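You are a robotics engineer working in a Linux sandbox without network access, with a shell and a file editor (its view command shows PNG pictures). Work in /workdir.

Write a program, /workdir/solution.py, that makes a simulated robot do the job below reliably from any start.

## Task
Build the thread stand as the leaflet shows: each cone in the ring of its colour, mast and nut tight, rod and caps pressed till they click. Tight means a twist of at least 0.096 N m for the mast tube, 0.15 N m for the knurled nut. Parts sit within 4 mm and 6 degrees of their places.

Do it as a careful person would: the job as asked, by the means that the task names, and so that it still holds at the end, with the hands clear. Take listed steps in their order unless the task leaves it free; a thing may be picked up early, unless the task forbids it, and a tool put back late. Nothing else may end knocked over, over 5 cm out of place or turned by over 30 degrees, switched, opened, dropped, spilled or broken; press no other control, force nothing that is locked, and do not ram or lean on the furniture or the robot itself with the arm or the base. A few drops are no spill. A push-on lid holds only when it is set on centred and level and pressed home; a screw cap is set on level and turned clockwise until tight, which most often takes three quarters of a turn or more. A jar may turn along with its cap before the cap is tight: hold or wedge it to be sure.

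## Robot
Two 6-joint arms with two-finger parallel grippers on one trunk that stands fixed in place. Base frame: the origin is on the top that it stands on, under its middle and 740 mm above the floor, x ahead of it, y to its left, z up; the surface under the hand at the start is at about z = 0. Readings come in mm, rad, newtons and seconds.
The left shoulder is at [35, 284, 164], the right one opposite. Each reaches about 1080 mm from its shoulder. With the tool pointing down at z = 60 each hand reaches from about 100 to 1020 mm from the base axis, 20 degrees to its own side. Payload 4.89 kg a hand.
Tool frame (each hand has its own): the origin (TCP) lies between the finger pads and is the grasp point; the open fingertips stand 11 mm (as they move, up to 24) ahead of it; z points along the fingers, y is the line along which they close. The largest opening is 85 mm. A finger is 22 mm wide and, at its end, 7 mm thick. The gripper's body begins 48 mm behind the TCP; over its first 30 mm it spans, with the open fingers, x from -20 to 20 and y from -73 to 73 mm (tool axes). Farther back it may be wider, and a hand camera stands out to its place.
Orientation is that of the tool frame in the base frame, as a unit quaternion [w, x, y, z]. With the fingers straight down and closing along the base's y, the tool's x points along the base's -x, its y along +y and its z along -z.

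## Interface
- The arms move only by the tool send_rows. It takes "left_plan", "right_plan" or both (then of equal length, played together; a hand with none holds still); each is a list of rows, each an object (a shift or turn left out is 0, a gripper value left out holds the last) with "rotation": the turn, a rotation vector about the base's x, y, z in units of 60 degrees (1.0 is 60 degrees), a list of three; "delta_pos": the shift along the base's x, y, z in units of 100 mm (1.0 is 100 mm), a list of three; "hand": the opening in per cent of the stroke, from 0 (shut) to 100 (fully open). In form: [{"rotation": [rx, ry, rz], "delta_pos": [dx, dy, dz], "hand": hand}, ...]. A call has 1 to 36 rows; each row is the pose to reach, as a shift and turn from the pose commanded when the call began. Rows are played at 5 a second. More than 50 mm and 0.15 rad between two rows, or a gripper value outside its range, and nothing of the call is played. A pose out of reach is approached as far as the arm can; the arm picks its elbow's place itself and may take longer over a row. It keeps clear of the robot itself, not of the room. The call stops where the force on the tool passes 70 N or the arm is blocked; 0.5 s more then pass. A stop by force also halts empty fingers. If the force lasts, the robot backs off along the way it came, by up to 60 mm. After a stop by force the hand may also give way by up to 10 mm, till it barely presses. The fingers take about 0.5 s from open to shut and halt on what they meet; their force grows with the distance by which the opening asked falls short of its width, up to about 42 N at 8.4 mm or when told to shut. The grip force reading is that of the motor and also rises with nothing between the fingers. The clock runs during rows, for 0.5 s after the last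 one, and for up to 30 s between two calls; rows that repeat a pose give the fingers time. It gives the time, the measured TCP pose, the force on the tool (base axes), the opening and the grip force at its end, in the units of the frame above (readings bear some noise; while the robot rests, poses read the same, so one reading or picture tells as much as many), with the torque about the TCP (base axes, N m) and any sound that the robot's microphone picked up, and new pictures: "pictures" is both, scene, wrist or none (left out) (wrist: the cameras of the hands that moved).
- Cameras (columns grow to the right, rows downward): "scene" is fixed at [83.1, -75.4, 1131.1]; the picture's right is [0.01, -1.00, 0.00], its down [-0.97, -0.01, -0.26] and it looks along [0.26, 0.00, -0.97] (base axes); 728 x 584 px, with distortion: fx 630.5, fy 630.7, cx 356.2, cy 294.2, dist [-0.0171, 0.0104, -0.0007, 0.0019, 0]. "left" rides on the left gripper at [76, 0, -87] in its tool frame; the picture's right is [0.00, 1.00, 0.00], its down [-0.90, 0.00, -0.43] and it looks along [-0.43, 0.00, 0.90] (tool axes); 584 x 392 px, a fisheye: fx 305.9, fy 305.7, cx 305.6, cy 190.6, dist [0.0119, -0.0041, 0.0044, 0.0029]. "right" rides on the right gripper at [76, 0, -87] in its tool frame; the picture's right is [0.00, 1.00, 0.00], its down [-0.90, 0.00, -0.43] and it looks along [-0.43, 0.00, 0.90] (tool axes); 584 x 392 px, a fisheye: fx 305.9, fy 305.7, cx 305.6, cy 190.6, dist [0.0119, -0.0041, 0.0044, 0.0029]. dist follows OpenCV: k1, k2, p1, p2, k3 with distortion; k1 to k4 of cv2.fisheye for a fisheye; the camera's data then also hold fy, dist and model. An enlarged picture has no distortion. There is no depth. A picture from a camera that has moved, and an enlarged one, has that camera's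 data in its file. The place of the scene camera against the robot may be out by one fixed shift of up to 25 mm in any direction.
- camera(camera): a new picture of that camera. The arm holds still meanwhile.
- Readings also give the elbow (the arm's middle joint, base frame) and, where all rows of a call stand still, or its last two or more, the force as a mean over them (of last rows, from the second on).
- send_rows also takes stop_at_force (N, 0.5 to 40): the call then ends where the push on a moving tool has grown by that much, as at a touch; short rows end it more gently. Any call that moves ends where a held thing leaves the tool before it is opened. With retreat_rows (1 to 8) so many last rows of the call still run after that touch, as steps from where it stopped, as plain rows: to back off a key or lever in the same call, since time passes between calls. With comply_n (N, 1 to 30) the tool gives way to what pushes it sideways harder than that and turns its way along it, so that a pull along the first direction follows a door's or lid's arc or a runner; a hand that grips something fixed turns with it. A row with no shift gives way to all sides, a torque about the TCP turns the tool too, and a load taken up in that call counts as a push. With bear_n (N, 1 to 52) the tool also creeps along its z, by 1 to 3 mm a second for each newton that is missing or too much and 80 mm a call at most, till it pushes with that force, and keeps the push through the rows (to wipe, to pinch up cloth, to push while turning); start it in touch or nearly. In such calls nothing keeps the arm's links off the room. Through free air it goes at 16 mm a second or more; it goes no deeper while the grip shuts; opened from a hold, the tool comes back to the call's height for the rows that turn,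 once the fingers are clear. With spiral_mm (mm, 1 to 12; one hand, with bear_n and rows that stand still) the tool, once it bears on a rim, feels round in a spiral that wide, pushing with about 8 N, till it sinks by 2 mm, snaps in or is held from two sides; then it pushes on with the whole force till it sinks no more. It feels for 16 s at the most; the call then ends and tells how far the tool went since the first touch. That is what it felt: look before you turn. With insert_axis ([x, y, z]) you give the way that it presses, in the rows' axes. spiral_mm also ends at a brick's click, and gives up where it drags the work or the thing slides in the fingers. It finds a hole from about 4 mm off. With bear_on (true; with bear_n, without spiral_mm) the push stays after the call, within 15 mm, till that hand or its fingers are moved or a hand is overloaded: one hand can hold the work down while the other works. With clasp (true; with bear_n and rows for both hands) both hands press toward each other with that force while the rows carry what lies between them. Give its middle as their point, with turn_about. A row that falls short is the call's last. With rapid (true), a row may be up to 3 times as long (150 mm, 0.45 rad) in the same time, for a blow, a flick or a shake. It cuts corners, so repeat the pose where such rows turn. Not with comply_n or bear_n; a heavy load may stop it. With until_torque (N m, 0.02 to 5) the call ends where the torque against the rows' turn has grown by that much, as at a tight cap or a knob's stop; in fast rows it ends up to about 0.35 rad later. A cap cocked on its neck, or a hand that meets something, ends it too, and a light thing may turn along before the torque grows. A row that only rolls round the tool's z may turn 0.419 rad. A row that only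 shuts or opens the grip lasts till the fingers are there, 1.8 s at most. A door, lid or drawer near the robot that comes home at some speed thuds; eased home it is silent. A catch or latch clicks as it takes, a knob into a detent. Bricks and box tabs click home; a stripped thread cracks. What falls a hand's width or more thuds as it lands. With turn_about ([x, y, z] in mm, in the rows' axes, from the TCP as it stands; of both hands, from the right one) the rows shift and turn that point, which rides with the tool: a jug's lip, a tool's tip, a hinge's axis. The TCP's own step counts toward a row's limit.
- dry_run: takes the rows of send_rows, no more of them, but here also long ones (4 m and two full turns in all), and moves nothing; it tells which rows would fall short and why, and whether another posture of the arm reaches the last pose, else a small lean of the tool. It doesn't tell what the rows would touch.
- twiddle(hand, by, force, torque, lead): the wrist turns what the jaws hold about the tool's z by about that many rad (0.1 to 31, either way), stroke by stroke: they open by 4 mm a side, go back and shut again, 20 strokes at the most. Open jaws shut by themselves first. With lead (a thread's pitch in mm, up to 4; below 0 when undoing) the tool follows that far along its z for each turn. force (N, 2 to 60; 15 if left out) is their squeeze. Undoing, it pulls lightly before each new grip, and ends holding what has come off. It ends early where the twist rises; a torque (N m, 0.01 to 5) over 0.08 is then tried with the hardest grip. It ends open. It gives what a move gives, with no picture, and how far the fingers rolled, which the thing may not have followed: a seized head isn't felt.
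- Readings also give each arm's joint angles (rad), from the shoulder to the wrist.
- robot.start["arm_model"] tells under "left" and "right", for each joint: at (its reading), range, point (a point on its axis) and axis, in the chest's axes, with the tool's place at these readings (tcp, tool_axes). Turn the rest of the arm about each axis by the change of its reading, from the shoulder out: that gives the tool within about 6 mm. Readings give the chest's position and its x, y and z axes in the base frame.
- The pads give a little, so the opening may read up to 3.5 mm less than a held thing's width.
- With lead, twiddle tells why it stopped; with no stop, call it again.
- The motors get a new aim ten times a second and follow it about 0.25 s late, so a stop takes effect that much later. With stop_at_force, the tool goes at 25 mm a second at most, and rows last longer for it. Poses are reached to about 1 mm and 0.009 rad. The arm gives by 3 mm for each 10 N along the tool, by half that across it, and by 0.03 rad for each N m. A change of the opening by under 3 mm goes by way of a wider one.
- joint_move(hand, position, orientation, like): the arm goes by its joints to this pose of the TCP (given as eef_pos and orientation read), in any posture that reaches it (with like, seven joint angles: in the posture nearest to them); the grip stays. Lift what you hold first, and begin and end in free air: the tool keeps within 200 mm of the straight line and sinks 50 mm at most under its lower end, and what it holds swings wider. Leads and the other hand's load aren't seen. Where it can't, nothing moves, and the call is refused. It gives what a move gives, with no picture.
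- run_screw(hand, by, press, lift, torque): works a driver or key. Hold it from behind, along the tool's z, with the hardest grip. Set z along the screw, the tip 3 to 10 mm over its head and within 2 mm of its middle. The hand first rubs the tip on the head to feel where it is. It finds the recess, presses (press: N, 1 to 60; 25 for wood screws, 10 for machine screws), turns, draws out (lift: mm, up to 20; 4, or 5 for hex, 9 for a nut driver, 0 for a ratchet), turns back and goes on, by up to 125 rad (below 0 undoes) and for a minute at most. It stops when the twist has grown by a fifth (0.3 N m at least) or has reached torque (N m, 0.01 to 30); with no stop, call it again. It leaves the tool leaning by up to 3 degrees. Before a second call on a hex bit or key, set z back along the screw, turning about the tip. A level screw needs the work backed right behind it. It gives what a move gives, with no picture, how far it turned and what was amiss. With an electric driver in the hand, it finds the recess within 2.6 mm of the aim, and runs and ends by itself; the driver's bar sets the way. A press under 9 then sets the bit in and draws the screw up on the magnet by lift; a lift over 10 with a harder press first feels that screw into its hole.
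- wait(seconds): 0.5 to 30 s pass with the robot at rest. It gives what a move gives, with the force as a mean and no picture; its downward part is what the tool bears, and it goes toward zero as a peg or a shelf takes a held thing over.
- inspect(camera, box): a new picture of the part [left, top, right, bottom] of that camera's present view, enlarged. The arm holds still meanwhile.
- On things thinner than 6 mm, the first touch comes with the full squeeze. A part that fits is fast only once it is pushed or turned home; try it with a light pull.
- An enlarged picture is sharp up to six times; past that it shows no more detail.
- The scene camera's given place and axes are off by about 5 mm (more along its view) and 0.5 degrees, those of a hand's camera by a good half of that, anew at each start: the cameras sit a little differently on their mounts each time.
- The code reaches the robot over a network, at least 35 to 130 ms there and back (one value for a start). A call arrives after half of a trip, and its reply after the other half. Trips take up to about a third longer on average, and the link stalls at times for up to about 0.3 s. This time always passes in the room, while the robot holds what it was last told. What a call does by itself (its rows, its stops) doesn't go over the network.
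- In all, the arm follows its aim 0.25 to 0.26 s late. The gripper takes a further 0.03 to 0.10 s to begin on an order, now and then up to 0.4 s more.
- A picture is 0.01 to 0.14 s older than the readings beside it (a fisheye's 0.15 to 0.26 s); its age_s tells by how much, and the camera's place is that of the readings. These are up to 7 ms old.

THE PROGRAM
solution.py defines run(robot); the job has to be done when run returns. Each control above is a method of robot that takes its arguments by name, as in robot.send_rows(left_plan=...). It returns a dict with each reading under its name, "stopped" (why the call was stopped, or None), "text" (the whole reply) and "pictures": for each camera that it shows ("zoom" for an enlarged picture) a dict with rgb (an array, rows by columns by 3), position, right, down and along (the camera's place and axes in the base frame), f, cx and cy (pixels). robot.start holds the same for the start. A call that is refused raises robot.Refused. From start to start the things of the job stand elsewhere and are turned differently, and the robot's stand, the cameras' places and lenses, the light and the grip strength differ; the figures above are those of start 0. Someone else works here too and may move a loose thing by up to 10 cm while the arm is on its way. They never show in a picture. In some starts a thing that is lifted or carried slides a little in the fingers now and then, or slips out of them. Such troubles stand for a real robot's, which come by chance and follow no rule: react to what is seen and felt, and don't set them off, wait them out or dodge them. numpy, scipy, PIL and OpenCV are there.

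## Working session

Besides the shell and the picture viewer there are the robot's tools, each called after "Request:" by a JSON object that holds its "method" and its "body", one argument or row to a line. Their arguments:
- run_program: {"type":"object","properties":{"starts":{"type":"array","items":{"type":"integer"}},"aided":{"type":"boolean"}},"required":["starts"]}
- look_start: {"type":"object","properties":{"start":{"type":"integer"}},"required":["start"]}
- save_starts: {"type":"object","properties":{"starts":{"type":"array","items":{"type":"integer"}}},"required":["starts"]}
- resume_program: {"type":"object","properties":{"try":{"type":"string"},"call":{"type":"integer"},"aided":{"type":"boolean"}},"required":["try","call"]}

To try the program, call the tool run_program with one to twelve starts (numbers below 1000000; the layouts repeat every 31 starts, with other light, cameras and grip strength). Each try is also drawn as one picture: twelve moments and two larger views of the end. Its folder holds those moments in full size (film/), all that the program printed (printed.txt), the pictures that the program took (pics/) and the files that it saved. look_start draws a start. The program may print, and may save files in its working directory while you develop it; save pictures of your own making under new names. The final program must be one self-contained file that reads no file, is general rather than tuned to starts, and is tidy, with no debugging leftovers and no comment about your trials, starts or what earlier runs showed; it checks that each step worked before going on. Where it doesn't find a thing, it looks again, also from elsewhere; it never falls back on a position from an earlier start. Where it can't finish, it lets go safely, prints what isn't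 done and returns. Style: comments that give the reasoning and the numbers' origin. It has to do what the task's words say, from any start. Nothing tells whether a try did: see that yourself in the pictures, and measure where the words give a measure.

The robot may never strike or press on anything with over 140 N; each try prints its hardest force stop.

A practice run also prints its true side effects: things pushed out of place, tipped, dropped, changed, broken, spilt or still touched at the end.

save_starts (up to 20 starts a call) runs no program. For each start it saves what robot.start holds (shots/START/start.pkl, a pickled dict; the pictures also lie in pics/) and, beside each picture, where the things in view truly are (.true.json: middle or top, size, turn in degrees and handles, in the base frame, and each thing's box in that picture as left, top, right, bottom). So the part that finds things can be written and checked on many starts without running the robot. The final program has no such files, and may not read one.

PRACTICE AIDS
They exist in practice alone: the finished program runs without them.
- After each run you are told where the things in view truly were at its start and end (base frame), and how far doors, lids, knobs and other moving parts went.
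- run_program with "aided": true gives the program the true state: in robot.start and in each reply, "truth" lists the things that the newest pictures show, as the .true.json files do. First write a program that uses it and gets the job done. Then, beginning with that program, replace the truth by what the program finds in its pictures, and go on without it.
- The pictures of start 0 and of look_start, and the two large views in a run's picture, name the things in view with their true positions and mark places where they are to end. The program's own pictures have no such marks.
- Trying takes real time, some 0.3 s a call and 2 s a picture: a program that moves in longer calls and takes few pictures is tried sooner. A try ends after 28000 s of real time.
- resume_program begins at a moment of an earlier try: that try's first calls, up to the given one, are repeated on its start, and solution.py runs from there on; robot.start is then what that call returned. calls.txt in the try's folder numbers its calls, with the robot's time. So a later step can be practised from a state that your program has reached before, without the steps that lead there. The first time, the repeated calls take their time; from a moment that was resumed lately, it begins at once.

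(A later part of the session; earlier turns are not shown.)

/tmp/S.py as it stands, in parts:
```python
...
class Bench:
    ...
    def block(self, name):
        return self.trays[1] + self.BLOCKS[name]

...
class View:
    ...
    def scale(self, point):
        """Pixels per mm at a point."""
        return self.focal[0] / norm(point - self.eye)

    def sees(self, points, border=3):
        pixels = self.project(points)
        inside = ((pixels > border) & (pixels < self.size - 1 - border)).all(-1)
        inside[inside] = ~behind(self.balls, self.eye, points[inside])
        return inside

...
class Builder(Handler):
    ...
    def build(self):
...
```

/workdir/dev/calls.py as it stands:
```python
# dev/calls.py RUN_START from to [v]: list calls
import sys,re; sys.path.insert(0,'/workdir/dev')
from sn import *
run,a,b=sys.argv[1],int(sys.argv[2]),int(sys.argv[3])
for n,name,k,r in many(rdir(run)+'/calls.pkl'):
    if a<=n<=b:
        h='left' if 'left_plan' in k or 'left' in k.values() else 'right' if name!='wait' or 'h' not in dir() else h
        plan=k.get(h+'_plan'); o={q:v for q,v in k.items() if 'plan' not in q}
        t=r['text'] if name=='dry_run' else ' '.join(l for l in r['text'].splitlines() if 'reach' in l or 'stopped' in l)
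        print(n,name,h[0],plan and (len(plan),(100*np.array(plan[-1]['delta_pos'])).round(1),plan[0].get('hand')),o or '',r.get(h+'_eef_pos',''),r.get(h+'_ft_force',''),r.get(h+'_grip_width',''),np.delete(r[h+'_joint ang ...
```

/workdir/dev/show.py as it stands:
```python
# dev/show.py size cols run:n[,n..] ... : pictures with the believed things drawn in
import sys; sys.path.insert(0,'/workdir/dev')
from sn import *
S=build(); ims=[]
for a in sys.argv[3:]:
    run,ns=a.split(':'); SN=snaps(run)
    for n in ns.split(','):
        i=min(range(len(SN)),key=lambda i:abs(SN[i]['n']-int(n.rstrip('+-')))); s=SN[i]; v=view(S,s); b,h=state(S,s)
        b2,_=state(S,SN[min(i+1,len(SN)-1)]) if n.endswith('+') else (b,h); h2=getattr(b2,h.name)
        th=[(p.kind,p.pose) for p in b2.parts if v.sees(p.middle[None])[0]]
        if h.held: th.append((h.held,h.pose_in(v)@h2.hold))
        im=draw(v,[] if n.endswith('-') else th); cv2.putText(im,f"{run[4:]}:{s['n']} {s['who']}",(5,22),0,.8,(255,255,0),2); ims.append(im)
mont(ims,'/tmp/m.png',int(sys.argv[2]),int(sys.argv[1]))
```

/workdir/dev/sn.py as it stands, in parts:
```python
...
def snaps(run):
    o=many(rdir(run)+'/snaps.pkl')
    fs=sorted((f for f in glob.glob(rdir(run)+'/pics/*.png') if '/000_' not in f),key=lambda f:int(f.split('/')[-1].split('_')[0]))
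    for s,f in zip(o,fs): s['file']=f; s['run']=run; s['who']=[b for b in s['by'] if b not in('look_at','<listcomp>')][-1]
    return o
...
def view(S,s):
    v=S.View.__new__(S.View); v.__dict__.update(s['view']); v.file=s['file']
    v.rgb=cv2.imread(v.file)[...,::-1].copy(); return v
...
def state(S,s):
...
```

```bash
cd /workdir; cat dev/p/p2a*.py dev/p/p2b*.py
```

```text
# ------------------------------------------------------------------- the things
# All sizes were measured in calibrated close-ups, to about 0.3 mm for the parts
# and 5 mm for the furniture. A part's own frame has z along its axis, from its foot.

Edges = namedtuple('Edges', 'points normals lengths outer paint')


def turned(profile):
    """Corners of a convex piece turned from a profile of (radius, height)."""
    ring = circle(4 * int(4 + max(profile)[0] / 4))
    return np.concatenate([radius * ring + UP * height for radius, height in profile])


def all_round(corners, count):
    return [corners @ about(2, 2 * np.pi * k / count).T for k in range(count)]


class Shape:
    """What a thing looks like: convex pieces, and circles drawn on them, sampled along their edges.

    `painted` lists the pieces that have the thing's telling colour. `circles` holds
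    (centre, radius, +1 facing up or -1 down, +1 if that colour is inside or -1 outside).
    """

    girth_doubt = 1e-4

    def __init__(self, pieces, circles, painted):
        self.planes, self.painted, rows = [], list(painted), []
        for index, corners in enumerate(pieces):
            hull = ConvexHull(corners)
            self.planes.append(np.unique(hull.equations.round(7), axis=0))
            for (face, corner), other in np.ndenumerate(hull.neighbors):
                normals = hull.equations[[face, other], :3]
                if face < other and normals[0] @ normals[1] < 0.9999:
                    a, b = corners[np.delete(hull.simplices[face], corner)]
                    count = int(norm(b - a) / 4) + 1
                    rows += [(*(a + (k + 0.5) / count * (b - a)), *((b - a) / count), *normals.ravel(), index, 0)
                             for k in range(count)]
        for centre, radius, facing, paint in circles:
            ring = circle(int(16 + radius))
            rows += [(*(centre + radius * out), *np.cross(UP, out) * 2 * np.pi * radius / len(ring),
                      *UP * facing, *UP * facing, -1, paint) for out in ring]
        self.points, self.steps, self.face, self.other_face, rest = np.split(np.array(rows), (3, 6, 9, 12), 1)
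        self.piece, self.paint = rest.astype(int).T
        self.sharp = ((self.face * self.other_face).sum(1) < 0.75) | (self.piece < 0)
        self.middle = (self.points.min(0) + self.points.max(0)) / 2 * UP
        self.span = norm(self.points - self.middle).max()

    def edges(self, view, pose):
        """The edges that the view should show of the thing at a pose.

        `normals` stand square to the edge and to the line of sight, `lengths` are foreshortened, `outer`
        marks the silhouette. `paint` is +1 where the colour ends along the normal, -1 where it begins.
        """
        sight = (view.eye - pose[:3, 3]) @ pose[:3, :3] - self.points
        front, other_front = (self.face * sight).sum(1) > 0, (self.other_face * sight).sum(1) > 0
        use = (front != other_front) | (front & self.sharp)
        rim, points, sight, piece = (front != other_front)[use], self.points[use], unit(sight[use]), self.piece[use]
        shown, outer, on_paint = np.ones_like(rim), rim.copy(), np.zeros_like(rim)
        for index, planes in enumerate(self.planes):
            slopes = sight @ planes[:, :3].T
            cuts = -(points @ planes[:, :3].T + planes[:, 3] + 0.02) / np.where(slopes == 0, 1e-9, slopes)
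            enter, leave = np.where(slopes < 0, cuts, -np.inf).max(1), np.where(slopes < 0, np.inf, cuts).min(1)
            crossed = (enter < leave) & (piece != index)
            shown &= ~(crossed & (leave > 0.1))
            outer &= ~crossed
            on_paint |= crossed & (index in self.painted)
        normals = np.cross(self.steps[use], sight)
        normals *= np.where(rim & ((normals * (self.face + self.other_face)[use]).sum(1) < 0), -1, 1)[:, None]
        paint = rim * (np.isin(piece, self.painted).astype(int) - on_paint) + self.paint[use]
        edges = Edges(carry(pose, points), unit(normals) @ pose[:3, :3].T, norm(normals), outer, paint)
        return pick_edges(edges, shown)


def pick_edges(edges, which):
    return Edges(*(column[which] for column in edges))


class Kind(Shape):
    """A sort of part: turned sections (the first `coloured` of them in its colour), a bore, ribs or wire arms.

    `fallen` lists the tilts, other than upright, at which it comes to rest.
    """

    def __init__(self, name, colour, sections, bore, fallen, coloured=9, ribs=(), arms=()):
        self.name, self.colour, self.bore, self.fallen = name, colour, bore, fallen
        self.height = max(height for section in sections for _, height in section)
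        self.sections = list(sections)
        self.wires = [(a + UP * 8, b + UP * 8) for a, b in arms]
        self.period = np.pi / 4 if ribs else np.pi / 2 if arms else None
        pieces = [turned(section) for section in sections]
        circles = [(UP * self.height, bore, 1, 0), (UP * 0, bore, -1, 0)] if bore else []
        if ribs:
            pieces += all_round(np.array([(r, y, z) for r, z in ribs for y in (-1.1, 1.1)]
                                         + [(7, y, z) for _, z in (ribs[0], ribs[-1]) for y in (-1.1, 1.1)]), 8)
            self.sections.append(ribs)
        painted = range(len(pieces))[:coloured + 8 * bool(ribs)]
        for root, eye in self.wires:
            wire = turned([(1.2, 0), (1.2, norm(eye - root) - 5)]) @ swing(UP, unit(eye - root)).T + root
            pieces += [wire, turned([(5.6, -0.4), (5.6, 0.4)]) + eye]
            circles += [(eye + UP * 0.4 * facing, 3.2, facing, 0) for facing in (1, -1)]
        super().__init__(pieces, circles, painted)
        self.radius = max(radius for section in self.sections for radius, _ in section)
        self.sprawl = norm(self.points[:, :2]).max()
        self.girth_doubt = 0.3 / self.sprawl
        self.sparse = self.points[np.unique(np.rint(self.points / 10), axis=0, return_index=True)[1]]
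        self.spot = UP * np.mean([height for section in sections[:coloured or 9] for _, height in section])

    def resting(self, place, tilt=0.0, heading=0.0):
        """Its pose with its middle over a place on a level surface."""
        axes = about(2, heading) @ about(1, tilt)
        return frame(place - axes @ self.middle * [1, 1, 0] - UP * (self.points @ axes[2]).min(), axes)


SPINDLES = 48.0 * np.array([[1, 1, 0], [-1, 1, 0], [-1, -1, 0], [1, -1, 0]])
BASE_TOP, RING_TOP, STUD_TOP, SPINDLE_TOP = 16.0, 16.4, 30.0, 142.0
RING_RADII = 31.0, 37.8
COLOURS = 'red', 'teal', 'yellow', 'purple'

MAST = Kind('mast', None, [[(9.5, 122), (9.5, 148), (9.15, 150)], [(6, 0), (6, 122)]], 4.1, [1.55], coloured=0)
PAD = Kind('pad', 'white', [[(27, 0), (28, 1), (28, 11), (27, 12)]], 3.8, [1.57])
HOLDER = Kind('holder', 'black', [[(21, 0), (21, 3)], [(8, 3), (8, 38)]], 3.8, [1.75, 3.14],
              ribs=[(21, 3), (21, 11), (16.8, 34), (13, 38)])
CONES = {colour: Kind(colour + ' cone', colour, [[(25, 4), (28, 7), (21.5, 88), (17, 92)], [(28, 0), (28, 4)],
                                                  [(11.7, 92), (11.7, 100)]], 6.0, [1.65], coloured=1)
         for colour in COLOURS}
CAP = Kind('cap', 'white', [[(18, 0), (18, 3)], [(9, 3), (9, 17.2), (7.5, 18.7)]], 0.0, [2.13, 3.14])
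ROD = Kind('rod', None, [[(4, 0), (4, 93)], [(7, 93), (7, 96)], [(3, 96), (3, 121), (2, 122)]], 0.0, [1.54],
           coloured=0)
GUIDE = Kind('guide', None, [[(12, 0), (13, 1), (13, 15), (12, 16)]], 3.6, [], coloured=0,
             arms=[(12.5 * unit(eye), eye) for eye in SPINDLES])
NUT = Kind('nut', 'yellow', [[(13.9, 4), (13.9, 15.2), (13.1, 16)], [(8, 0), (8, 4)]], 3.3, [1.57, 3.14])
BASE = Shape([turned([(3, BASE_TOP), (3, SPINDLE_TOP - 1.5), (1.6, SPINDLE_TOP)]) + place for place in SPINDLES],
             [(place + UP * RING_TOP, radius, 1, paint)
              for place in SPINDLES for radius, paint in zip(RING_RADII, (-1, 1))], [])
SPINDLE_TIP = Shape([turned([(3, -14), (3, -1.5), (1.6, 0)])], [], [])
RINGS = SPINDLES[:, None] + np.mean(RING_RADII) * circle(24) + UP * (RING_TOP + 1)

ORDER = [MAST] + 4 * [PAD] + 4 * [HOLDER] + list(CONES.values()) + 4 * [CAP] + [ROD, GUIDE, NUT]

# Heights over the table: the top of the pin (or tube) that takes a part, the
# part's foot where it first meets resistance, and its foot when it is home.
Seat = namedtuple('Seat', 'pin touch home')
SEATS = {MAST: Seat(STUD_TOP, 21.0, BASE_TOP), PAD: Seat(SPINDLE_TOP, BASE_TOP, BASE_TOP),
         **{kind: Seat(SPINDLE_TOP, 28.0, 28.0) for kind in (HOLDER, *CONES.values())},
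         CAP: Seat(SPINDLE_TOP, 130.0, 128.4), ROD: Seat(166.0, 142.0, 141.0),
         GUIDE: Seat(263.0, 237.0, 237.0), NUT: Seat(263.0, 259.0, 253.0)}


class Part:
    """A part at a pose; its merit tells how well the pictures bore that out."""

    def __init__(self, kind, pose, merit=1.0):
        self.kind, self.pose, self.merit = kind, pose, merit
        self.middle, self.points = carry(pose, kind.middle)[0], carry(pose, kind.sparse)
        self.in_block = kind in (MAST, ROD) and pose[2, 2] > 0.9
        rods = [(UP * section[0][1], UP * section[-1][1], max(section)[0]) for section in kind.sections]
        for root, eye in kind.wires:
            rods += [(root, eye, 1.5), (eye - UP, eye + UP, 6)]
        self.solids = [Solid.rod(*carry(pose, np.array([a, b])), radius) for a, b, radius in rods]

    def distance(self, points):
        return min(solid.distance(points).min() for solid in self.solids)


class Stand:
    """The base and what is on its pins. A place is the number of a spindle, or CENTRE."""

    CENTRE, HALF = 4, 92.0

    def __init__(self, pose):
        self.pose = pose
        self.colours = None  # of the rings, spindle by spindle
        self.on_pins = []  # (kind, place)

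    def at(self, place, height):
        return self.pose @ frame(np.vstack([SPINDLES, 0 * UP])[place] + UP * height)

    def part(self, kind, place):
        return Part(kind, self.at(place, SEATS[kind].home))

    def free_places(self, kind):
        if kind in CONES.values():
            places = [self.colours.index(kind.colour)]
        else:
            places = range(4) if SEATS[kind].pin == SPINDLE_TOP else [self.CENTRE]
        return [place for place in places if (kind, place) not in self.on_pins]

    def top(self):
        return max([SPINDLE_TOP] + [SEATS[kind].home + kind.height for kind, _ in self.on_pins])

    def plate(self):
        return Solid(self.at(self.CENTRE, BASE_TOP / 2), (self.HALF, self.HALF, BASE_TOP / 2))

    def uprights(self, without=None):
        solids = [Solid.rod(self.at(place, BASE_TOP)[:3, 3], self.at(place, top)[:3, 3], radius)
                  for place, (top, radius) in enumerate(4 * [(SPINDLE_TOP, 2.9)] + [(STUD_TOP, 4)])]
        return solids + [solid for entry in self.on_pins if entry != without for solid in self.part(*entry).solids]

    def claims(self, part):
        """Whether a seemingly loose part is really one on a pin, or the white inside of a ring."""
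        pins = carry(self.pose, SPINDLES[:, None] + np.outer(np.arange(BASE_TOP, SPINDLE_TOP, 2), UP))
        return part.distance(pins) < -4 or any(solid.distance(part.middle) < 3 for solid in self.uprights())


TRAY_TOP = 8.0


class Bench:
    """The table with its trays, blocks, leaflet and walls, placed by the point between the trays."""

    TRAY_HALF = 144.0
    BLOCKS = {'mast': (101.0, -105.0, 0.0), 'rod': (101.0, -35.0, 0.0)}  # from the middle of the right tray
    BLOCK_RADIUS, BLOCK_TOP = 20.0, 38.0

    def __init__(self, trays):
        self.trays = trays  # the middles of their tops, left and right
        self.stand = None

    @property
    def middle(self):
        return self.trays.mean(0) * [1, 1, 0]

    def _box(self, low, high):
        return Solid.box(self.middle + low, self.middle + high)

    def block(self, name):
        return self.trays[1] + self.BLOCKS[name]

    def surfaces(self):
        trays = [Solid(frame(tray - 30 * UP), (self.TRAY_HALF, self.TRAY_HALF, 30)) for tray in self.trays]
        table = self._box((-2000, -2000, -500), (2000, 2000, 0))
        return trays + [table] + ([self.stand.plate()] if self.stand else [])

    def furniture(self):
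        blocks = [Solid.rod(self.block(name), self.block(name) + UP * (self.BLOCK_TOP - TRAY_TOP),
                            self.BLOCK_RADIUS + 1) for name in self.BLOCKS]
        leaflet = Solid(frame(self.middle + [252, 0, 125], about(1, 0.53)), (14, 216, 156))
        walls = [self._box((378, -2000, 0), (900, 2000, 2000)), self._box((-2000, -1200, 0), (900, -725, 2000)),
                 self._box((0, 690, 0), (900, 1500, 450)), self._box((230, -216, 0), (372, 216, 110))]
        return blocks + [leaflet] + walls + CAMERA_POLE

    def level(self, points):
        """Height of the surface under the points."""
        return np.max([(solid.distance(points * [1, 1, 0] + 4 * UP) < 0) * (solid.pose[2, 3] + solid.half[2])
                       for solid in self.surfaces()], 0)

    def even(self, place, radius):
        return np.ptp(self.level(place + radius * circle(16))) == 0

    def holds(self, points, margin=0.0):
        """Whether points are over the open table: not beyond its edges, not under the leaflet."""
        x, y = np.moveaxis(points[..., :2] - self.middle[:2], -1, 0)
        on_table = (x > -420 + margin) & (x < 372 - margin) & (y > -720 + margin) & (y < 670 - margin)
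        return on_table & ((x < 168 - margin) | (np.abs(y) > 211 + margin))
```

```bash
cd /workdir; cat dev/p/p7b*.py; cat dev/sn.py
```

```text
# ------------------------------------------------------ picking up and setting down

# The part's width between the fingers, and how low on the part they reach. The
# first grip leaves the part free to go on its pin; a second one, round the
# foot, serves to turn a part that has fallen on its head, or to pull one clear.
Grip = namedtuple('Grip', 'width lowest')
GRIPS = {MAST: [Grip(18.3, 125)], PAD: [Grip(55.3, 3)], HOLDER: [Grip(39, 15), Grip(41, -6)],
         **{cone: [Grip(46.5, 60), Grip(54, 15)] for cone in CONES.values()}, CAP: [Grip(17.5, 5), Grip(35.5, -9)],
         ROD: [Grip(5.7, 99)], GUIDE: [Grip(26, 3)], NUT: [Grip(26.2, 4.5), Grip(26.2, -16)]}
LET_GO = 12.0  # how far the fingers open to let go

Grasp = namedtuple('Grasp', 'cost hand pose approach width opening direct makeshift')
Seating = namedtuple('Seating', 'cost place hover')
Resting = namedtuple('Resting', 'cost pose')


def tool_on(grip, yaws, lean=0.0, depth=11.0):
    """Tool poses in the part's frame, leaning off its axis (camera upward if positive).

    The axis crosses the fingers, 11 mm to either side, at `depth` behind their tips.
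    """
    axes = about(2, yaws) @ about(1, lean) @ FINGERS_DOWN
    height = grip.lowest + depth * abs(np.cos(lean)) + 11 * abs(np.sin(lean))
    return frame(UP * height - axes[..., 2] * (fingertip(grip.width) - depth), axes)


def meets_palm(kind, tool, width):
    """Whether the part would meet more of the gripper than its fingers."""
    balls = hand_balls(width)
    balls = balls[balls[:, 2] < -30]
    return gap(carry(tool[None], balls[:, :3]), balls[:, 3], Part(kind, frame()).solids)[0] < 0


def release_height(kind, tools):
    """The spindle's tip must not reach the palm, so pads and holders slide down the last bit by themselves."""
    return np.maximum(tools[..., 2, 3], SPINDLE_TOP - PALM + 5 if kind in (PAD, HOLDER) else -np.inf)


class Handler(Scout):
    """Plans grasps from which a part can be put in place, and carries them out."""

    def __init__(self, robot):
        super().__init__(robot)
        self.barred = []  # (hand, berth of the other, pose) that the robot has refused in the present step

    def least_room(self, hand, stages, opening, solids):
        """For each of several ways, given as poses stage by stage, the room at its narrowest stage."""
        least = np.full(len(stages[0]), np.inf)
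        for poses in stages:
            open_ = least > 0
            if open_.any():
                least[open_] = np.minimum(least[open_], self.room(hand, poses[open_], opening, solids))
        return least

    def strain(self, hand, poses):
        """Cost of poses with the arm stretched, swung towards the other or far rolled; endless near a barred one."""
        joints = joints_for(hand.side, poses)[0]
        cost = np.maximum([0.9 - joints[:, 2], joints[:, 0] - 0.9, np.abs(joints[:, 5]) - 1.2], 0).T @ [40, 40, 8]
        for barred_hand, berth, pose in self.barred:
            if (barred_hand, berth) == (hand, self.arrangement.berth):
                apart = np.linalg.inv(pose) @ poses
                cost[(norm(apart[:, :3, 3]) < 20) & (norm(turn_of(apart[:, :3, :3])) < 0.2)] = np.inf
        return cost

    def plan_seating(self, hand, kind, hold, width, things):
        """The best place and turn of the hand for putting a part, held so, on its pin; or None."""
        places, solids = self.stand.free_places(kind), things + self.bench.surfaces() + self.parked(hand.other)
        count = 4 if kind is GUIDE else 24
        spun = frame(axes=about(2, np.arange(count) * 2 * np.pi / count)) @ np.linalg.inv(hold)
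        home = np.concatenate([self.stand.at(place, SEATS[kind].home) @ spun for place in places])
        above = shifted(home, UP * (self.stand.top() + 20 - SEATS[kind].home))
        home[:, 2, 3] = release_height(kind, home)
        # Hovering 45 mm aside, the camera sees the pin past the part.
        hover = shifted(above, -45 * unit((home[:, :3, 0] + home[:, :3, 2]) * [1, 1, 0]))
        room = self.least_room(hand, [home, (2 * home + above) / 3, above, hover], width + LET_GO, solids)
        cost = 0.5 * self.effort(hand, hover) + self.strain(hand, home) + 2 * np.maximum(12 - room, 0)
        cost = np.where(room > 1.5, cost, np.inf)
        best = np.argmin(cost)
        return Seating(cost[best], places[best // count], hover[best]) if cost[best] < np.inf else None

    def free_spots(self, part):
        """Level places with room all round, near a part and easy to reach."""
        cells = level_grid(self.bench.middle[:2], (300, 510), 30, 0).reshape(-1, 3)
        cells[:, 2] = self.bench.level(cells)
        solids = self.obstacles(without=part) + [self.stand.plate()]
        room = gap(cells[:, None] + 8 * UP, np.array([part.kind.sprawl]), solids, 80.0)
        from_arms = norm(np.abs(cells[:, :2]) - SHOULDER[:2])
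        cost = norm(cells - part.middle) / 12 + np.abs(from_arms - 400) / 6 - room
        usable = self.bench.holds(cells, part.kind.sprawl + 30) & (room > 20) & (from_arms > 280)
        order = [i for i in np.argsort(cost) if usable[i] and self.bench.even(cells[i], part.kind.radius + 10)]
        return cells[order[:40:4]]

    def plan_resting(self, hand, kind, hold, width, spots, things):
        """The best pose for setting a part, held so, down on one of the spots.

        It should stand, or lean so little that it rocks upright; failing that it is laid flat.
        From a makeshift grip it is put down as it was found.
        """
        upright, solids = np.linalg.inv(hold), things + self.parked(hand.other)
        lean, hinge = angle_between(upright[:3, 2], -UP), unit(np.cross(upright[:3, 2], -UP))
        tilts = np.unique(np.maximum(lean - np.array([1.15, 0.9, 0.6]), 0))
        tilts = [] if kind in (MAST, ROD) else [tilt for tilt in tilts if tilt < 0.45 or kind.height < 50]
        ways = [(tilt, frame(axes=rotation(tilt * hinge)) @ upright) for tilt in tilts + [np.pi / 2] * int(lean > 0.7)]
        if hand.held and hand.makeshift is not None:
            ways = [(0.0, frame(axes=hand.makeshift))]
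        for tilt, tool in ways:
            points = carry(tool @ hold, kind.points)
            bottom = min(points[:, 2].min(), lowest(tool[None], width)[0] - 1)
            if points[:, 2].min() - bottom > 13 or not len(spots):
                continue
            spun = frame(axes=about(2, np.arange(16) * np.pi / 8)) @ shifted(tool, -np.r_[points.mean(0)[:2], bottom])
            poses = np.concatenate([shifted(spun, spot) for spot in spots])
            room = self.least_room(hand, [poses, shifted(poses, -60 * poses[:, :3, 2]), shifted(poses, 70 * UP),
                                          shifted(poses, 140 * UP)], width + LET_GO, solids)
            cost = (0.5 * self.effort(hand, poses) + self.strain(hand, poses) + 0.1 * np.arange(len(poses))
                    + np.where(room > 5, np.maximum(25 - room, 0), np.inf))
            if cost.min() < np.inf:
                return Resting(60 * tilt, poses[np.argmin(cost)])
        return None

    def sequel(self, hand, kind, hold, width, for_pin, spots, things):
        """What a grip is good for: its extra cost, and whether the part can go straight to its pin."""
        if for_pin and self.plan_seating(hand, kind, hold, width, things):
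            return 0.0, True
        resting = self.plan_resting(hand, kind, hold, width, spots, things)
        return resting.cost if resting else np.inf, False

    def rate_grasps(self, hand, kind, poses, width, opening, solids):
        """Costs of grasp poses, endless where there is no room, and the poses from which they are approached."""
        # The approach begins above all loose parts; mast and rod have to leave their blocks straight upward.
        back = np.minimum((OVER_ALL + 12 - lowest(poses, opening)) / poses[:, 2, 2], -60)[:, None] * poses[:, :3, 2]
        stages = [shifted(poses, share * back) for share in (0, 0.15, 0.35, 0.6, 1)]
        lifted = [shifted(poses, 45 * UP)] if kind in (MAST, ROD) else []
        room = self.least_room(hand, stages + lifted, opening, solids)
        if room.max() < 2.5:
            return np.full(len(poses), np.inf), stages[-1]
        ground = np.min([self.room(hand, poses, spread, self.bench.surfaces())
                         for spread in (width, min(opening + 5, WIDEST))], 0)
        cost = (0.4 * self.effort(hand, stages[-1]) + self.strain(hand, poses) + 2 * np.maximum(12 - room, 0)
                + 8 * np.maximum(0.5 - ground, 0) + 30 * np.abs(poses[:, 2, 1]))
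        return np.where((room > 2.5) & (ground > -1.5), cost, np.inf), stages[-1]

    def plan_makeshift(self, part, hands):
        """Any grip at all on a part that has got into a corner, only to carry it into the open; or None."""
        kind, points, options, best = part.kind, carry(part.pose, part.kind.points), [], None
        solids = {hand: self.obstacles() + self.parked(hand.other) for hand in hands if not part.in_block}
        turns = about(2, np.arange(24) * np.pi / 12)
        for height in np.linspace(0, kind.height, int(kind.height / 30) + 3)[1:-1]:
            centre = carry(part.pose, UP * height)[0]
            bands = [local[np.abs(local[:, 0]) < 12, 1] for local in (points - centre) @ turns]  # between the fingers
            least = min(map(np.ptp, bands))
            options += [(1.5 * (np.ptp(band) - least) + abs(height - kind.height / 2) / 2, np.ptp(band), turn,
                         centre + turn[:, 1] * (band.min() + band.max()) / 2)
                        for band, turn in zip(bands, turns) if np.ptp(band) < min(2 * least, 70)]
        leans, rolls, depths = np.array(list(itertools.product(
            np.arange(-3, 4) * 0.28, np.arange(-2, 3) * 0.25, (2, 6, 11)))).T
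        options.sort(key=lambda option: option[0])
        for (fixed_cost, width, turn, between), hand in itertools.product(options, solids):
            if best and fixed_cost > best.cost - 25:
                break
            axes, opening = turn @ about(0, rolls) @ about(1, leans) @ FINGERS_DOWN, width + 13
            poses = frame(between - axes[..., 2] * (fingertip(width) - depths)[:, None], axes)
            cost, approaches = self.rate_grasps(hand, kind, poses, width, opening, solids[hand])
            cost += fixed_cost + 2 * (11 - depths)
            i = np.argmin(cost)
            if cost[i] < (best.cost if best else np.inf):
                best = Grasp(cost[i], hand, poses[i], approaches[i], width, opening, False, True)
        return best

    def plan_grasp(self, part, hands, for_pin):
        """The best grasp of a loose part, or None. If it is not direct, the part has to be set down again."""
        kind, best = part.kind, None
        count = 4 if kind is GUIDE else 16 if kind is HOLDER else 24
        yaws = np.arange(count) * 2 * np.pi / count
        on_one_rib = 8 * (kind is HOLDER) * (np.arange(count) % 2 == 0)
        spots, things = self.free_spots(part), self.obstacles(without=part)
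        solids = {hand: things + self.parked(hand.other) for hand in hands}
        leans = (np.arange(-3, 4) if kind is GUIDE else np.r_[-6, -3:10]) * np.pi / 12
        options = sorted((35 * abs(lean) + 20 * number + (11 - depth) + 2.5 * (9 - play), number, lean, depth, play)
                         for number in range(len(GRIPS[kind])) for lean in leans for play in (9, 4)
                         for depth in ((11, 5) if lean else (11,)) if number or lean < 1.6)
        sequels = {}
        for (fixed_cost, number, lean, depth, play), hand in itertools.product(options, hands):
            if best and fixed_cost > best.cost:
                break
            grip = GRIPS[kind][number]
            opening, tools = grip.width + 2 * play + 2, tool_on(grip, yaws, lean, depth)
            steep = (part.pose @ tools)[:, 2, 2] < -0.55
            if not steep.any() or (grip.lowest < 0 and lean < 1.6) or meets_palm(kind, tools[0], grip.width):
                continue
            poses = part.pose @ tools[steep]
            cost, approaches = self.rate_grasps(hand, kind, poses, grip.width, opening, solids[hand])
            cost += fixed_cost + on_one_rib[steep]
            i = np.argmin(cost)
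            if cost[i] >= (best.cost if best else np.inf):
                continue
            if (hand, number, lean) not in sequels:
                # The nut is turned by the wrist, so it has to be held squarely.
                fit_for_pin = for_pin and not number and lean > -0.6 and not (kind is NUT and lean)
                sequels[hand, number, lean] = self.sequel(hand, kind, np.linalg.inv(poses[i]) @ part.pose, grip.width,
                                                          fit_for_pin, spots, things)
            extra, direct = sequels[hand, number, lean]
            extra += 50 * (for_pin and not direct)
            if cost[i] + extra < (best.cost if best else np.inf):
                best = Grasp(cost[i] + extra, hand, poses[i], approaches[i], grip.width, opening, direct, False)
        return best

    def plan_any(self, part, for_pin):
        return (self.arranged(self.plan_grasp, part, self.hands, for_pin)
                or self.arranged(self.plan_makeshift, part, self.hands))

    def close_on(self, hand, part, pose, width, makeshift=False):
        """Go in gently from the approach pose and shut the fingers."""
        if hand.line(pose, step=5, stop_at_force=8):
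            if norm(hand.pose[:3, 3] - pose[:3, 3]) > 3:
                raise Trouble(f'the fingers met something on their way to the {part.kind.name}')
            hand.shift(3 * UP)  # they touched the ground
        # The tips advance as they shut, so empty fingers must not shut all the way this near to the ground.
        least = 0.4 * width if makeshift else max(width - 5, width / 2)
        for opening in (max(least - 2, 0), 0):
            hand.set_opening(opening)
            if not least < hand.opening < min(width + 5, 1.5 * width):
                shut_at = hand.opening
                hand.set_opening(min(max(width, shut_at) + LET_GO, WIDEST))
                raise Trouble(f'the fingers shut to {shut_at:.0f} mm, not on the {part.kind.name}')
        hold = np.linalg.inv(hand.pose) @ part.pose
        if not makeshift:  # the fingers centre the part and bring its axis into their middle plane
            hold = frame(hold[:3, 3] * [1, 0, 1], swing(hold[:3, 2], unit(hold[:3, 2] * [1, 0, 1])) @ hold[:3, :3])
        hand.hold, hand.makeshift = hold, pose[:3, :3] if makeshift else None
        hand.held, hand.width = part.kind, hand.opening

    def take(self, hand, part, for_pin):
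        """Look at a part twice, grip it and lift it; returns whether it can go straight to its pin."""
        self.use(hand)
        part, view = self.look_again(hand, part)
        for attempt in range(8):
            grasp = self.plan_grasp(part, [hand], for_pin) or self.plan_makeshift(part, [hand])
            if grasp is None:
                break
            self.travel(hand, grasp.approach, grasp.opening)
            if attempt == 0:
                part = self.pin_down(part, [view, hand.picture(with_margin(part.points, 15))])
            elif hand.may_play(blend(hand.aim, grasp.pose, np.linspace(0.15, 1.02, 7))):
                self.close_on(hand, part, grasp.pose, grasp.width, grasp.makeshift)
                self.parts.remove(part)
                if self.rise(hand, 45):
                    raise Trouble(f'the {part.kind.name} does not come up')
                return grasp.direct
            else:
                self.barred.append((hand, self.arrangement.berth, grasp.pose))
        raise Trouble(f'the {hand.name} hand cannot get at the {part.kind.name}')

    def let_go(self, hand):
        """Open the fingers and draw them back along their own length."""
        hand.held = None
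        hand.set_opening(min(hand.width + LET_GO, WIDEST))
        hand.shift(-50 * hand.aim[:3, 2], step=25)

    def replan(self, plan, hand, *arguments):
        """Plan for the held part; the other arm changes its berth only if it has to."""
        arguments = hand, hand.held, hand.hold, hand.width, *arguments
        result = plan(*arguments) or self.arranged(plan, *arguments)
        self.give_way(hand)
        return result

    def set_down(self, hand):
        kind = hand.held
        if hand.makeshift is None:
            with contextlib.suppress(Trouble):  # the last measure will do: the part is lowered to a light touch
                self.measure_hold(hand)
        if not hand.held:
            raise Trouble(f'the {kind.name} slipped out of the fingers')
        spots = self.free_spots(Part(kind, hand.pose @ hand.hold))
        resting = self.replan(self.plan_resting, hand, spots, self.obstacles())
        if resting is None:
            raise Trouble(f'there is no room to set the {kind.name} down')
        self.travel(hand, shifted(resting.pose, (OVER_ALL + 10) * UP))
        if hand.line(shifted(resting.pose, -UP), step=5, stop_at_force=5) and hand.pose[2, 3] > resting.pose[2, 3] + 5:
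            raise Trouble(f'the {kind.name} met something on its way down')
        part = Part(kind, hand.pose @ hand.hold, 0.7)
        self.let_go(hand)
        self.parts.append(part)

    def set_aside(self, part):
        """Move a part to a free spot; False if no hand can get at it."""
        grasp = not part.in_block and self.plan_any(part, False)
        if grasp:
            self.take(grasp.hand, part, False)
            self.set_down(grasp.hand)
        return bool(grasp)

    def fetch(self, kind):
        """Return a hand that holds a part of the kind ready for its pin, setting it down in between if need be."""
        for _ in range(5):
            part = self.choose(kind)
            grasp = self.plan_any(part, True)
            if grasp is None:
                neighbours = sorted(self.parts, key=lambda other: other.distance(part.points))[1:4]
                if not any(self.set_aside(other) for other in neighbours if other.distance(part.points) < 90):
                    self.parts.remove(part)  # to be found afresh, in case it was seen wrongly
                    raise Trouble(f'no hand can get at the {kind.name}')
            elif self.take(grasp.hand, part, True):
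                return grasp.hand
            else:
                self.set_down(grasp.hand)
        raise Trouble(f'the {kind.name} does not come to lie so that it can be fitted')


# snapshots of whole-program runs: snaps(S,run) -> list of dicts with .view ; state(S,run,snap) -> Builder at that moment
import sys; sys.path.insert(0,'/workdir/dev')
from ds import *
def many(f):
    f=open(f,'rb'); o=[]
    while True:
        try: o.append(pickle.load(f))
        except Exception: return o
def rdir(run): return run if run.startswith('/') else '/workdir/runs/'+run.replace('_','_start')
def snaps(run):
    o=many(rdir(run)+'/snaps.pkl')
    fs=sorted((f for f in glob.glob(rdir(run)+'/pics/*.png') if '/000_' not in f),key=lambda f:int(f.split('/')[-1].split('_')[0]))
    for s,f in zip(o,fs): s['file']=f; s['run']=run; s['who']=[b for b in s['by'] if b not in('look_at','<listcomp>')][-1]
    return o
def kinds(S): return {k.name:k for k in S.ORDER}
def view(S,s):
    v=S.View.__new__(S.View); v.__dict__.update(s['view']); v.file=s['file']
    v.rgb=cv2.imread(v.file)[...,::-1].copy(); return v
def trays(s): return s['bench'].get('trays',s['bench']['middle']+np.array([[0,290,8],[0,-290,8]]))
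def state(S,s):
    class R:
        start=pickle.load(open(rdir(s['run'])+'/start.pkl','rb'))
        class Refused(Exception): pass
    b=S.Builder(R); K=kinds(S); b.left.readings.update(s['readings'])
    for h in b.hands: h.__dict__.update(s['hands'][h.name]); h.held=h.held and K[h.held]
    if s['bench']: b.bench=S.Bench(trays(s))
    if s['stand']: b.bench.stand=S.Stand(s['stand'][0]); b.stand.colours=s['stand'][1]; b.stand.on_pins=[(K[k],p) for k,p in s['stand'][2]]
    b.parts=[S.Part(K[k],p,m) for k,p,m in s['parts']]; b.to_do=[K[k] for k in s['to_do']] if 'to_do' in s else S.ORDER[s['done']:]
    return b,getattr(b,s['hand'])
def at(S,run,n):
    s=[s for s in snaps(run) if s['n']==n][0]; return (s,view(S,s),*state(S,s))
def draw(v,things,crop=None,k=1):
    im=cv2.resize(v.rgb,None,fx=k,fy=k,interpolation=cv2.INTER_CUBIC)
    for shape,pose in things:
        for p in (v.project(shape.edges(v,pose).points)+.5)*k-.5: cv2.circle(im,tuple(int(round(x*8)) for x in p),7,(255,0,255),-1,cv2.LINE_AA,3)
    if crop is not None:
        px=v.project(crop)*k; lo=np.maximum(px.min(0),0).astype(int); hi=px.max(0).astype(int); im=im[lo[1]:hi[1],lo[0]:hi[0]]
    return im
def P(p): return f'{p.kind.name}{p.middle.round().astype(int).tolist()} t{np.degrees(np.arccos(min(1,p.pose[2,2]))):.0f} m{p.merit:.2f}'
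```

```bash
cd /workdir; python3 dev/calls.py 031_188 822 850; python3 dev/show.py 450 3 031_188:831,835,840
```

```text
822 inspect r None {'camera': 'right', 'box': [268, 128, 333, 223]}     
823 dry_run r (3, array([-0.8, -1.3,  3.2]), None)      every row is in reach
824 send_rows r (3, array([-0.8, -1.3,  3.2]), 30.235294117647058)  [464.6, -196.4, 194.7] [-0.6, 0.6, 0.1] 25.5  
825 dry_run r (7, array([  0.3,   0.4, -61.2]), None)      every row is in reach
826 send_rows r (12, array([  0.3,   0.4, -60. ]), None) {'stop_at_force': 8} [465.3, -194.8, 134.8] [-0.9, -0.2, -0.4] 25.5  
827 send_rows r (1, array([0., 0., 0.]), 1.0000000000000002)  [465.3, -194.9, 134.9] [0.0, 0.4, 0.4] 5.6  
828 send_rows r (1, array([0., 0., 0.]), 0.0)  [465.3, -194.9, 134.9] [0.8, -0.5, 0.0] 5.6  
829 dry_run r (5, array([  0. ,   0. , 106.3]), None)      every row is in reach
830 send_rows r (6, array([  0. ,   0. , 106.3]), None)  [466.5, -196.7, 241.6] [0.0, 0.3, 0.2] 0.0  
831 send_rows r (1, array([0., 0., 0.]), 20.705882352941178)  [466.5, -196.7, 241.4] [0.5, 0.3, 0.0] 18.1  
832 dry_run r (6, array([ 12.9, -15.5, 191.4]), None)      every row is in reach
833 send_rows r (6, array([ 12.9, -15.5, 191.4]), 100.0)  [477.2, -213.2, 432.7] [-0.8, 1.1, -0.6] 84.8  
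834 wait r None {'seconds': 0.5} [477.2, -213.1, 432.7] [-0.9, -0.4, -1.0] 84.8  
835 inspect r None {'camera': 'right', 'box': [168, 0, 440, 240]}     
836 dry_run r (5, array([ -46. ,   10.2, -148.8]), None)      every row is in reach
837 send_rows r (5, array([ -46. ,   10.2, -148.8]), 100.0)  [431.9, -200.2, 282.2] [0.3, -0.5, -0.7] 84.8  
838 wait r None {'seconds': 0.5} [431.5, -200.4, 282.2] [-0.2, 0.7, 0.6] 84.8  
839 wait r None {'seconds': 0.5} [431.5, -200.5, 282.2] [0.1, -0.4, 0.2] 84.8  
840 inspect r None {'camera': 'right', 'box': [196, 26, 405, 224]}     
841 dry_run r (11, array([-351.7,  183. ,  137.8]), None)      every row is in reach
842 send_rows r (11, array([-351.7,  183. ,  137.8]), 100.0)  [79.4, -17.7, 420.5] [0.0, 0.6, 0.1] 84.8  
843 wait r None {'seconds': 0.5} [79.8, -17.6, 420.4] [0.2, -0.4, 0.0] 84.8  
844 wait r None {'seconds': 0.5} [79.8, -17.6, 420.4] [-0.4, 0.4, 0.4] 84.8  
845 inspect r None {'camera': 'right', 'box': [168, 0, 433, 250]}     
846 dry_run r (11, array([ 204.2, -350.3,    0.3]), None)      every row is in reach
847 dry_run r (14, array([ 204.2, -350.3,    0.3]), None)      every row is in reach
848 send_rows r (14, array([ 204.2, -350.3,    0.3]), 100.0)  [283.4, -368.6, 420.1] [-0.9, -0.7, -0.6] 84.8  
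849 wait r None {'seconds': 0.5} [283.5, -368.6, 420.1] [0.4, 0.6, 0.3] 84.8  
850 inspect r None {'camera': 'right', 'box': [187, 17, 439, 225]}     
```

```bash
cd /workdir; python3 dev/show.py 700 2 031_188:835,840; python3 - <<'E'
import sys; sys.path.insert(0,'/workdir/dev')
from sn import *
S=build()
for s in snaps('031_188'):
    if s['n']>=818:
        v=view(S,s); b,h=state(S,s); bl=b.bench.block('rod')
        if v.sees((bl+[0,0,80])[None])[0]: print(s['n'],s['who'],v.eye.round(),round(v.scale(bl+[0,0,80]),2))
print(bl)
E
```

```text
822 take [ 421. -260.  283.] 8.77
835 search [ 442. -272.  531.] 1.17
840 look_again [ 382. -282.  356.] 2.51
920 search [ 283. -156.  531.] 1.11
1080 search [ 398. -198.  531.] 1.19
1085 look_again [ 328. -211.  357.] 2.47
1089 search [ 474. -158.  531.] 1.19
1093 look_again [ 411. -302.  358.] 2.5
1097 search [ 378. -199.  531.] 1.18
1102 look_again [ 360. -267.  359.] 2.44
1106 search [ 376. -185.  532.] 1.22
1111 look_again [385. -76. 357.] 2.42
1116 search [ 383. -211.  532.] 1.17
1121 look_again [534. -92. 358.] 2.44
1251 search [ 314. -211.  532.] 1.13
1255 look_again [ 345. -241.  358.] 2.49
1260 search [ 503. -340.  530.] 1.17
1389 search [ 352. -188.  531.] 1.16
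1393 look_again [364. -95. 359.] 2.37
1397 search [ 428. -132.  530.] 1.23
1401 look_again [ 567. -182.  358.] 2.67
[ 467. -194.    8.]
```

View /tmp/m.png

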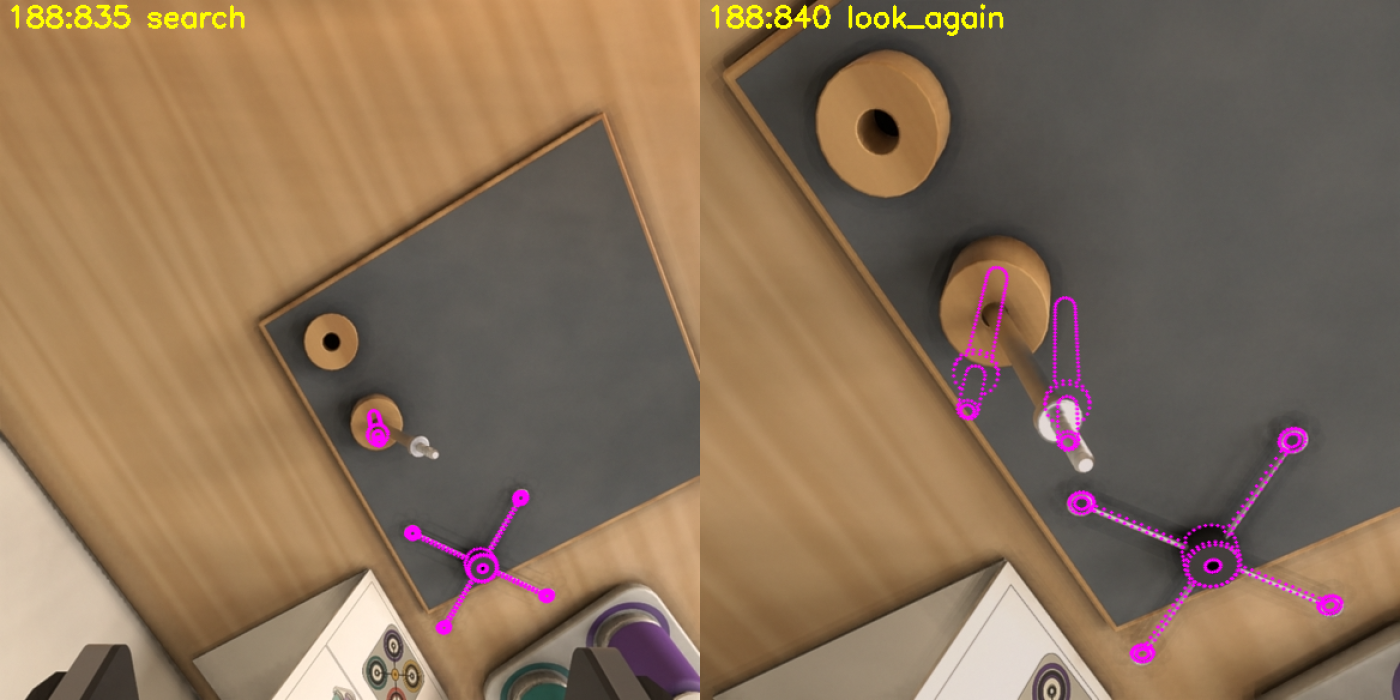

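```bash
cd /workdir; cat dev/slips.py | head -40; python3 dev/slips.py 2>&1 | tail -50
```

```text
import sys,re,glob,numpy as np,pickle
def many(f):
    f=open(f,'rb'); o=[]
    while True:
        try: o.append(pickle.load(f))
        except Exception: return o
N=0
for d in sorted(sum((glob.glob(f'/workdir/runs/{r}_*') for r in sys.argv[1:]),[])):
    L=open(d+'/out.txt').read().splitlines(); calls=None
    for i,l in enumerate(L):
        m=re.match(r'\[(\d+) (\d+)s\] close_on (.*) w',l)
        if m: c0=m; N+=1
        m=re.match(r'\[(\d+) (\d+)s\] STOPPED.*row (\d+) \((\w+) hand\): the held thing left',l)
        if m:
            calls=calls or {c[0]:c for c in many(d+'/calls.pkl')}; h=m[4]
            a,b=calls[int(c0[1])],calls[int(m[1])]
            nxt=[x for x in L[i:] if 'pin_down '+c0[3] in x][:1]
            print(d.split('/')[-1].replace('start',''),c0[3],f'row {m[3]}/{len(b[2][h+"_plan"])}','from',np.round(a[3][h+'_eef_pos']).astype(int),'d',np.round(np.subtract(b[3][h+'_eef_pos'],a[3][h+'_eef_pos'])).astype(int),'dt %.1f'%(b[3]['time']-a[3]['time']),nxt and re.search(r'\[[-\d, ]+\] t\d+',nxt[0][12:])[0])
print(N,'grips')
0 grips
```

```bash
cd /workdir; cat dev/p/p3b*.py; cat dev/x8.py | head -70
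```

```text
# ------------------------------------------------------ fitting shapes to pictures

# Weights of log red, green and blue that set each colour off from the wood and
# the grey trays. Differences of logs do not depend on exposure or colour cast.
TELLING = {'white': (-0.5, 0, 1.5), 'black': (0, -1, 0), 'red': (1, -1, 0), 'teal': (-1, 1, 0),
           'purple': (0.5, -1.5, 1), 'yellow': (0, 1, -1)}


def log_colours(rgb):
    return np.log(np.asarray(rgb, np.float32) + 12)  # the offset tames the grain in the dark


def likeness(rgb, colour):
    """Grows with the likeness to a colour; for 'ring', to any strong colour."""
    if colour == 'ring':
        return np.minimum(norm(np.diff(log_colours(rgb))), 0.7)
    return log_colours(rgb) @ np.float32(TELLING[colour])


def colour_name(rgb):
    """Name a colour by its red-green and yellow-blue balance; wood lies near (0.2, 0.35)."""
    red, green, blue = log_colours(rgb)
    reddish, yellowish = red - green, green - blue
    if reddish < -0.3:
        return 'teal'
    if yellowish < -0.22 and reddish > 0.1:
        return 'purple'
    if reddish > 0.42 and yellowish < 1.15 * reddish:
        return 'red'
    if yellowish > 0.42 + 0.9 * max(reddish, 0):
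        return 'yellow'
    return 'wood' if reddish + yellowish > 0.4 else 'grey'


def edge_peaks(view, edges, reach, colour=None):
    """Places (mm along the normals) and contrasts of the picture's edges near the model's.

    With a colour, only edges at which that colour ends as in the model count.
    """
    spacing = max(0.5 / view.scale(edges.points[0]), reach / 12)
    count = int(reach / spacing) + 5
    offsets = np.arange(-count, count + 1) * spacing
    pixels = view.project(edges.points)
    steps = view.project(edges.points + edges.normals) - pixels
    colours = view.sample(pixels[:, None] + offsets[:, None] * steps[:, None])
    if colour:
        contrast = -4 * ndimage.gaussian_filter1d(likeness(colours, colour) * edges.paint[:, None], 1.6, 1, order=1)
    else:
        slopes = ndimage.gaussian_filter1d(colours, 1.6, 1, order=1)
        contrast = 4 * norm(slopes) / norm(colours.mean(1) + 30)[:, None]
    before, here, after = contrast[:, :-2], contrast[:, 1:-1], contrast[:, 2:]
    peak = (here > before) & (here >= after) & (here > 0)
    between = peak * (after - before) / np.maximum(4 * here - 2 * before - 2 * after, 1e-9)
    return offsets[1:-1] + spacing * between, here * peak


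def fit(shape, views, pose, reaches, prior, doubt, colour=None, calibrate=None, solids=()):
    """Move a pose until the shape's edges lie on those of the pictures.

    Edges are sought within each of the `reaches` in turn. The pose is drawn
    towards `prior`; `doubt` gives that pose's uncertainty along and about its
    own axes. The girth is left a little free, or 0.1 mm of error in it would pass for
    some mm of distance. With `calibrate`, a hand's camera correction is fitted as well.
    """
    firmness = 1 / np.r_[doubt, shape.girth_doubt, [5.0] * 3, [0.01] * 3][:13 if calibrate else 7]
    for reach in reaches:
        middle, axes, batches = carry(pose, shape.middle)[0], prior[:3, :3], []
        for view in views:
            edges = shape.edges(view, pose)
            whole = edges.lengths[edges.paint != 0].sum() if colour else edges.lengths.sum()
            edges = pick_edges(edges, view.sees(edges.points) & ((edges.paint != 0) | (not colour))
                               & ~hidden_by(solids, view.eye, edges.points))
            if len(edges.points) < 4:
                continue
            swelling = ((edges.points - middle) @ pose[:3, :2] * (edges.normals @ pose[:3, :2])).sum(1)
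            slopes = [edges.normals @ axes, np.cross(edges.points - middle, edges.normals) @ axes, swelling[:, None]]
            if calibrate:
                slopes += [-edges.normals @ view.axes, np.cross(view.eye - edges.points, edges.normals) @ view.axes]
            places, contrasts = edge_peaks(view, edges, reach, colour)
            # Errors of neighbouring samples go together: a picture counts as 40 measurements.
            noise = 0.08 + 0.3 / view.scale(middle) + reach / 25
            strengths = contrasts ** 2 / (contrasts ** 2 + (0.3 if colour else 0.1) ** 2)
            batches.append((np.hstack(slopes), places, strengths, 40 * edges.lengths / whole / noise ** 2, noise))
        astray = np.r_[(middle - carry(prior, shape.middle)[0]) @ axes, turn_of(pose[:3, :3] @ axes.T) @ axes,
                       0, calibrate.correction if calibrate else []]
        step = np.zeros(len(firmness))
        for width in reach * np.array([0.6, 0.45, 0.3]):
            normal, pull = np.diag(firmness ** 2), -firmness ** 2 * astray
            for slopes, places, strengths, weights, noise in batches:
                merits = strengths / (1 + ((places - (slopes @ step)[:, None]) / max(width, 2 * noise)) ** 2) ** 2
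                best = np.arange(len(places)), merits.argmax(1)
                weighted = slopes.T * weights * merits[best]
                normal, pull = normal + weighted @ slopes, pull + weighted @ places[best]
            step = np.linalg.solve(normal, pull)
        pose = frame(middle + axes @ step[:3], rotation(axes @ step[3:6])) @ shifted(pose, -middle)
        if calibrate:
            calibrate.correction = calibrate.correction + step[7:]
            for view in views:
                view.correct(calibrate.correction)
    return pose


def hidden_by(solids, eye, points):
    """Which points lie behind one of the solids."""
    hidden = np.zeros(len(points), bool)
    for solid in solids:
        hidden |= solid.cuts(points + 3 * unit(eye - points), eye)
    return hidden


def support(shape, view, pose, solids=()):
    """The share of the edges in sight that the picture bears out, and the share that is in sight."""
    edges = shape.edges(view, pose)
    weights = edges.lengths * np.where(edges.outer, 1, 0.3)
    seen = view.sees(edges.points) & ~hidden_by(solids, view.eye, edges.points)
    if seen.sum() < 4:
        return 0.0, 0.0
    slack = 0.35 + 0.7 / view.scale(edges.points[0])
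    places, contrasts = edge_peaks(view, pick_edges(edges, seen), 2 * slack)
    found = (np.clip(contrasts / 0.04 - 0.6, 0, 1) * np.clip(1.5 - np.abs(places) / slack, 0, 1)).max(1)
    return weights[seen] @ found / weights[seen].sum(), weights[seen].sum() / weights.sum()


def outline_match(kind, view, pose):
    """The share of the coloured outline that lies within 2 mm of one in the picture."""
    edges = kind.edges(view, pose)
    edges = pick_edges(edges, (edges.paint != 0) & view.sees(edges.points))
    if len(edges.points) < 4:
        return 0.0
    places, contrasts = edge_peaks(view, edges, 4, kind.colour)
    return np.average((np.minimum(contrasts / 0.2, 1) * np.clip(1.5 - np.abs(places) / 2, 0, 1)).max(1),
                      weights=edges.lengths)




def _run(robot):
    b = Builder(robot)
    b.to_do = [MAST, ROD, GUIDE, NUT]
    screw = Builder.screw
    Builder.make_room = lambda *a: None

    def shot(h, home, tag):
        h.set_opening(h.width + 14)
        h.line(home)
        v = h.picture(with_margin(carry(home, UP * 18), 20))
        _pickle.dump(v.__dict__, open(f'shot_{_G["n"]:04d}_{tag}.pkl', 'wb'))

    def probe(h, step, pause):
        def read():
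            return h._call('wait', seconds=1.0)[h.name + '_moment'][2]
        h.set_opening(0)
        start, out = h.aim, [read(), read()]
        for k in range(1, int(0.09 / step) + 1):
            h.line(turned_about(start, start[:3, 3], rotation(start[:3, 2] * step * k)))
            out += ['|', h.readings[h.name + '_moment'][2]] + [read() for _ in range(pause)]
            if abs(out[-1]) > 0.25:
                break
        _log('PROBE w', h.opening, *out)

    def screwed(b, h):
        kind = h.held
        ok = screw(b, h)
        if ok:
            home = h.aim
            shot(h, home, kind.name + '_first')
            for torque in ((0.22, 0.3, 0.38) if kind is MAST else (0.19, 'p', 'p', 0.19, 0.25, 'p', 0.25, 0.32, 'p')):
                if torque == 'p':
                    probe(h, 0.03, 3)
                else:
                    h.twiddle(by=2.0, force=25, torque=torque, lead=THREADS[kind].pitch)
                _log('DID', kind.name, torque)
                shot(h, home, f'{kind.name}_{torque}')
        return ok
    Builder.screw = screwed
    Builder.align_guide = lambda b, h: b.inspect_seat(h, GUIDE, 4)
    b.build()
```

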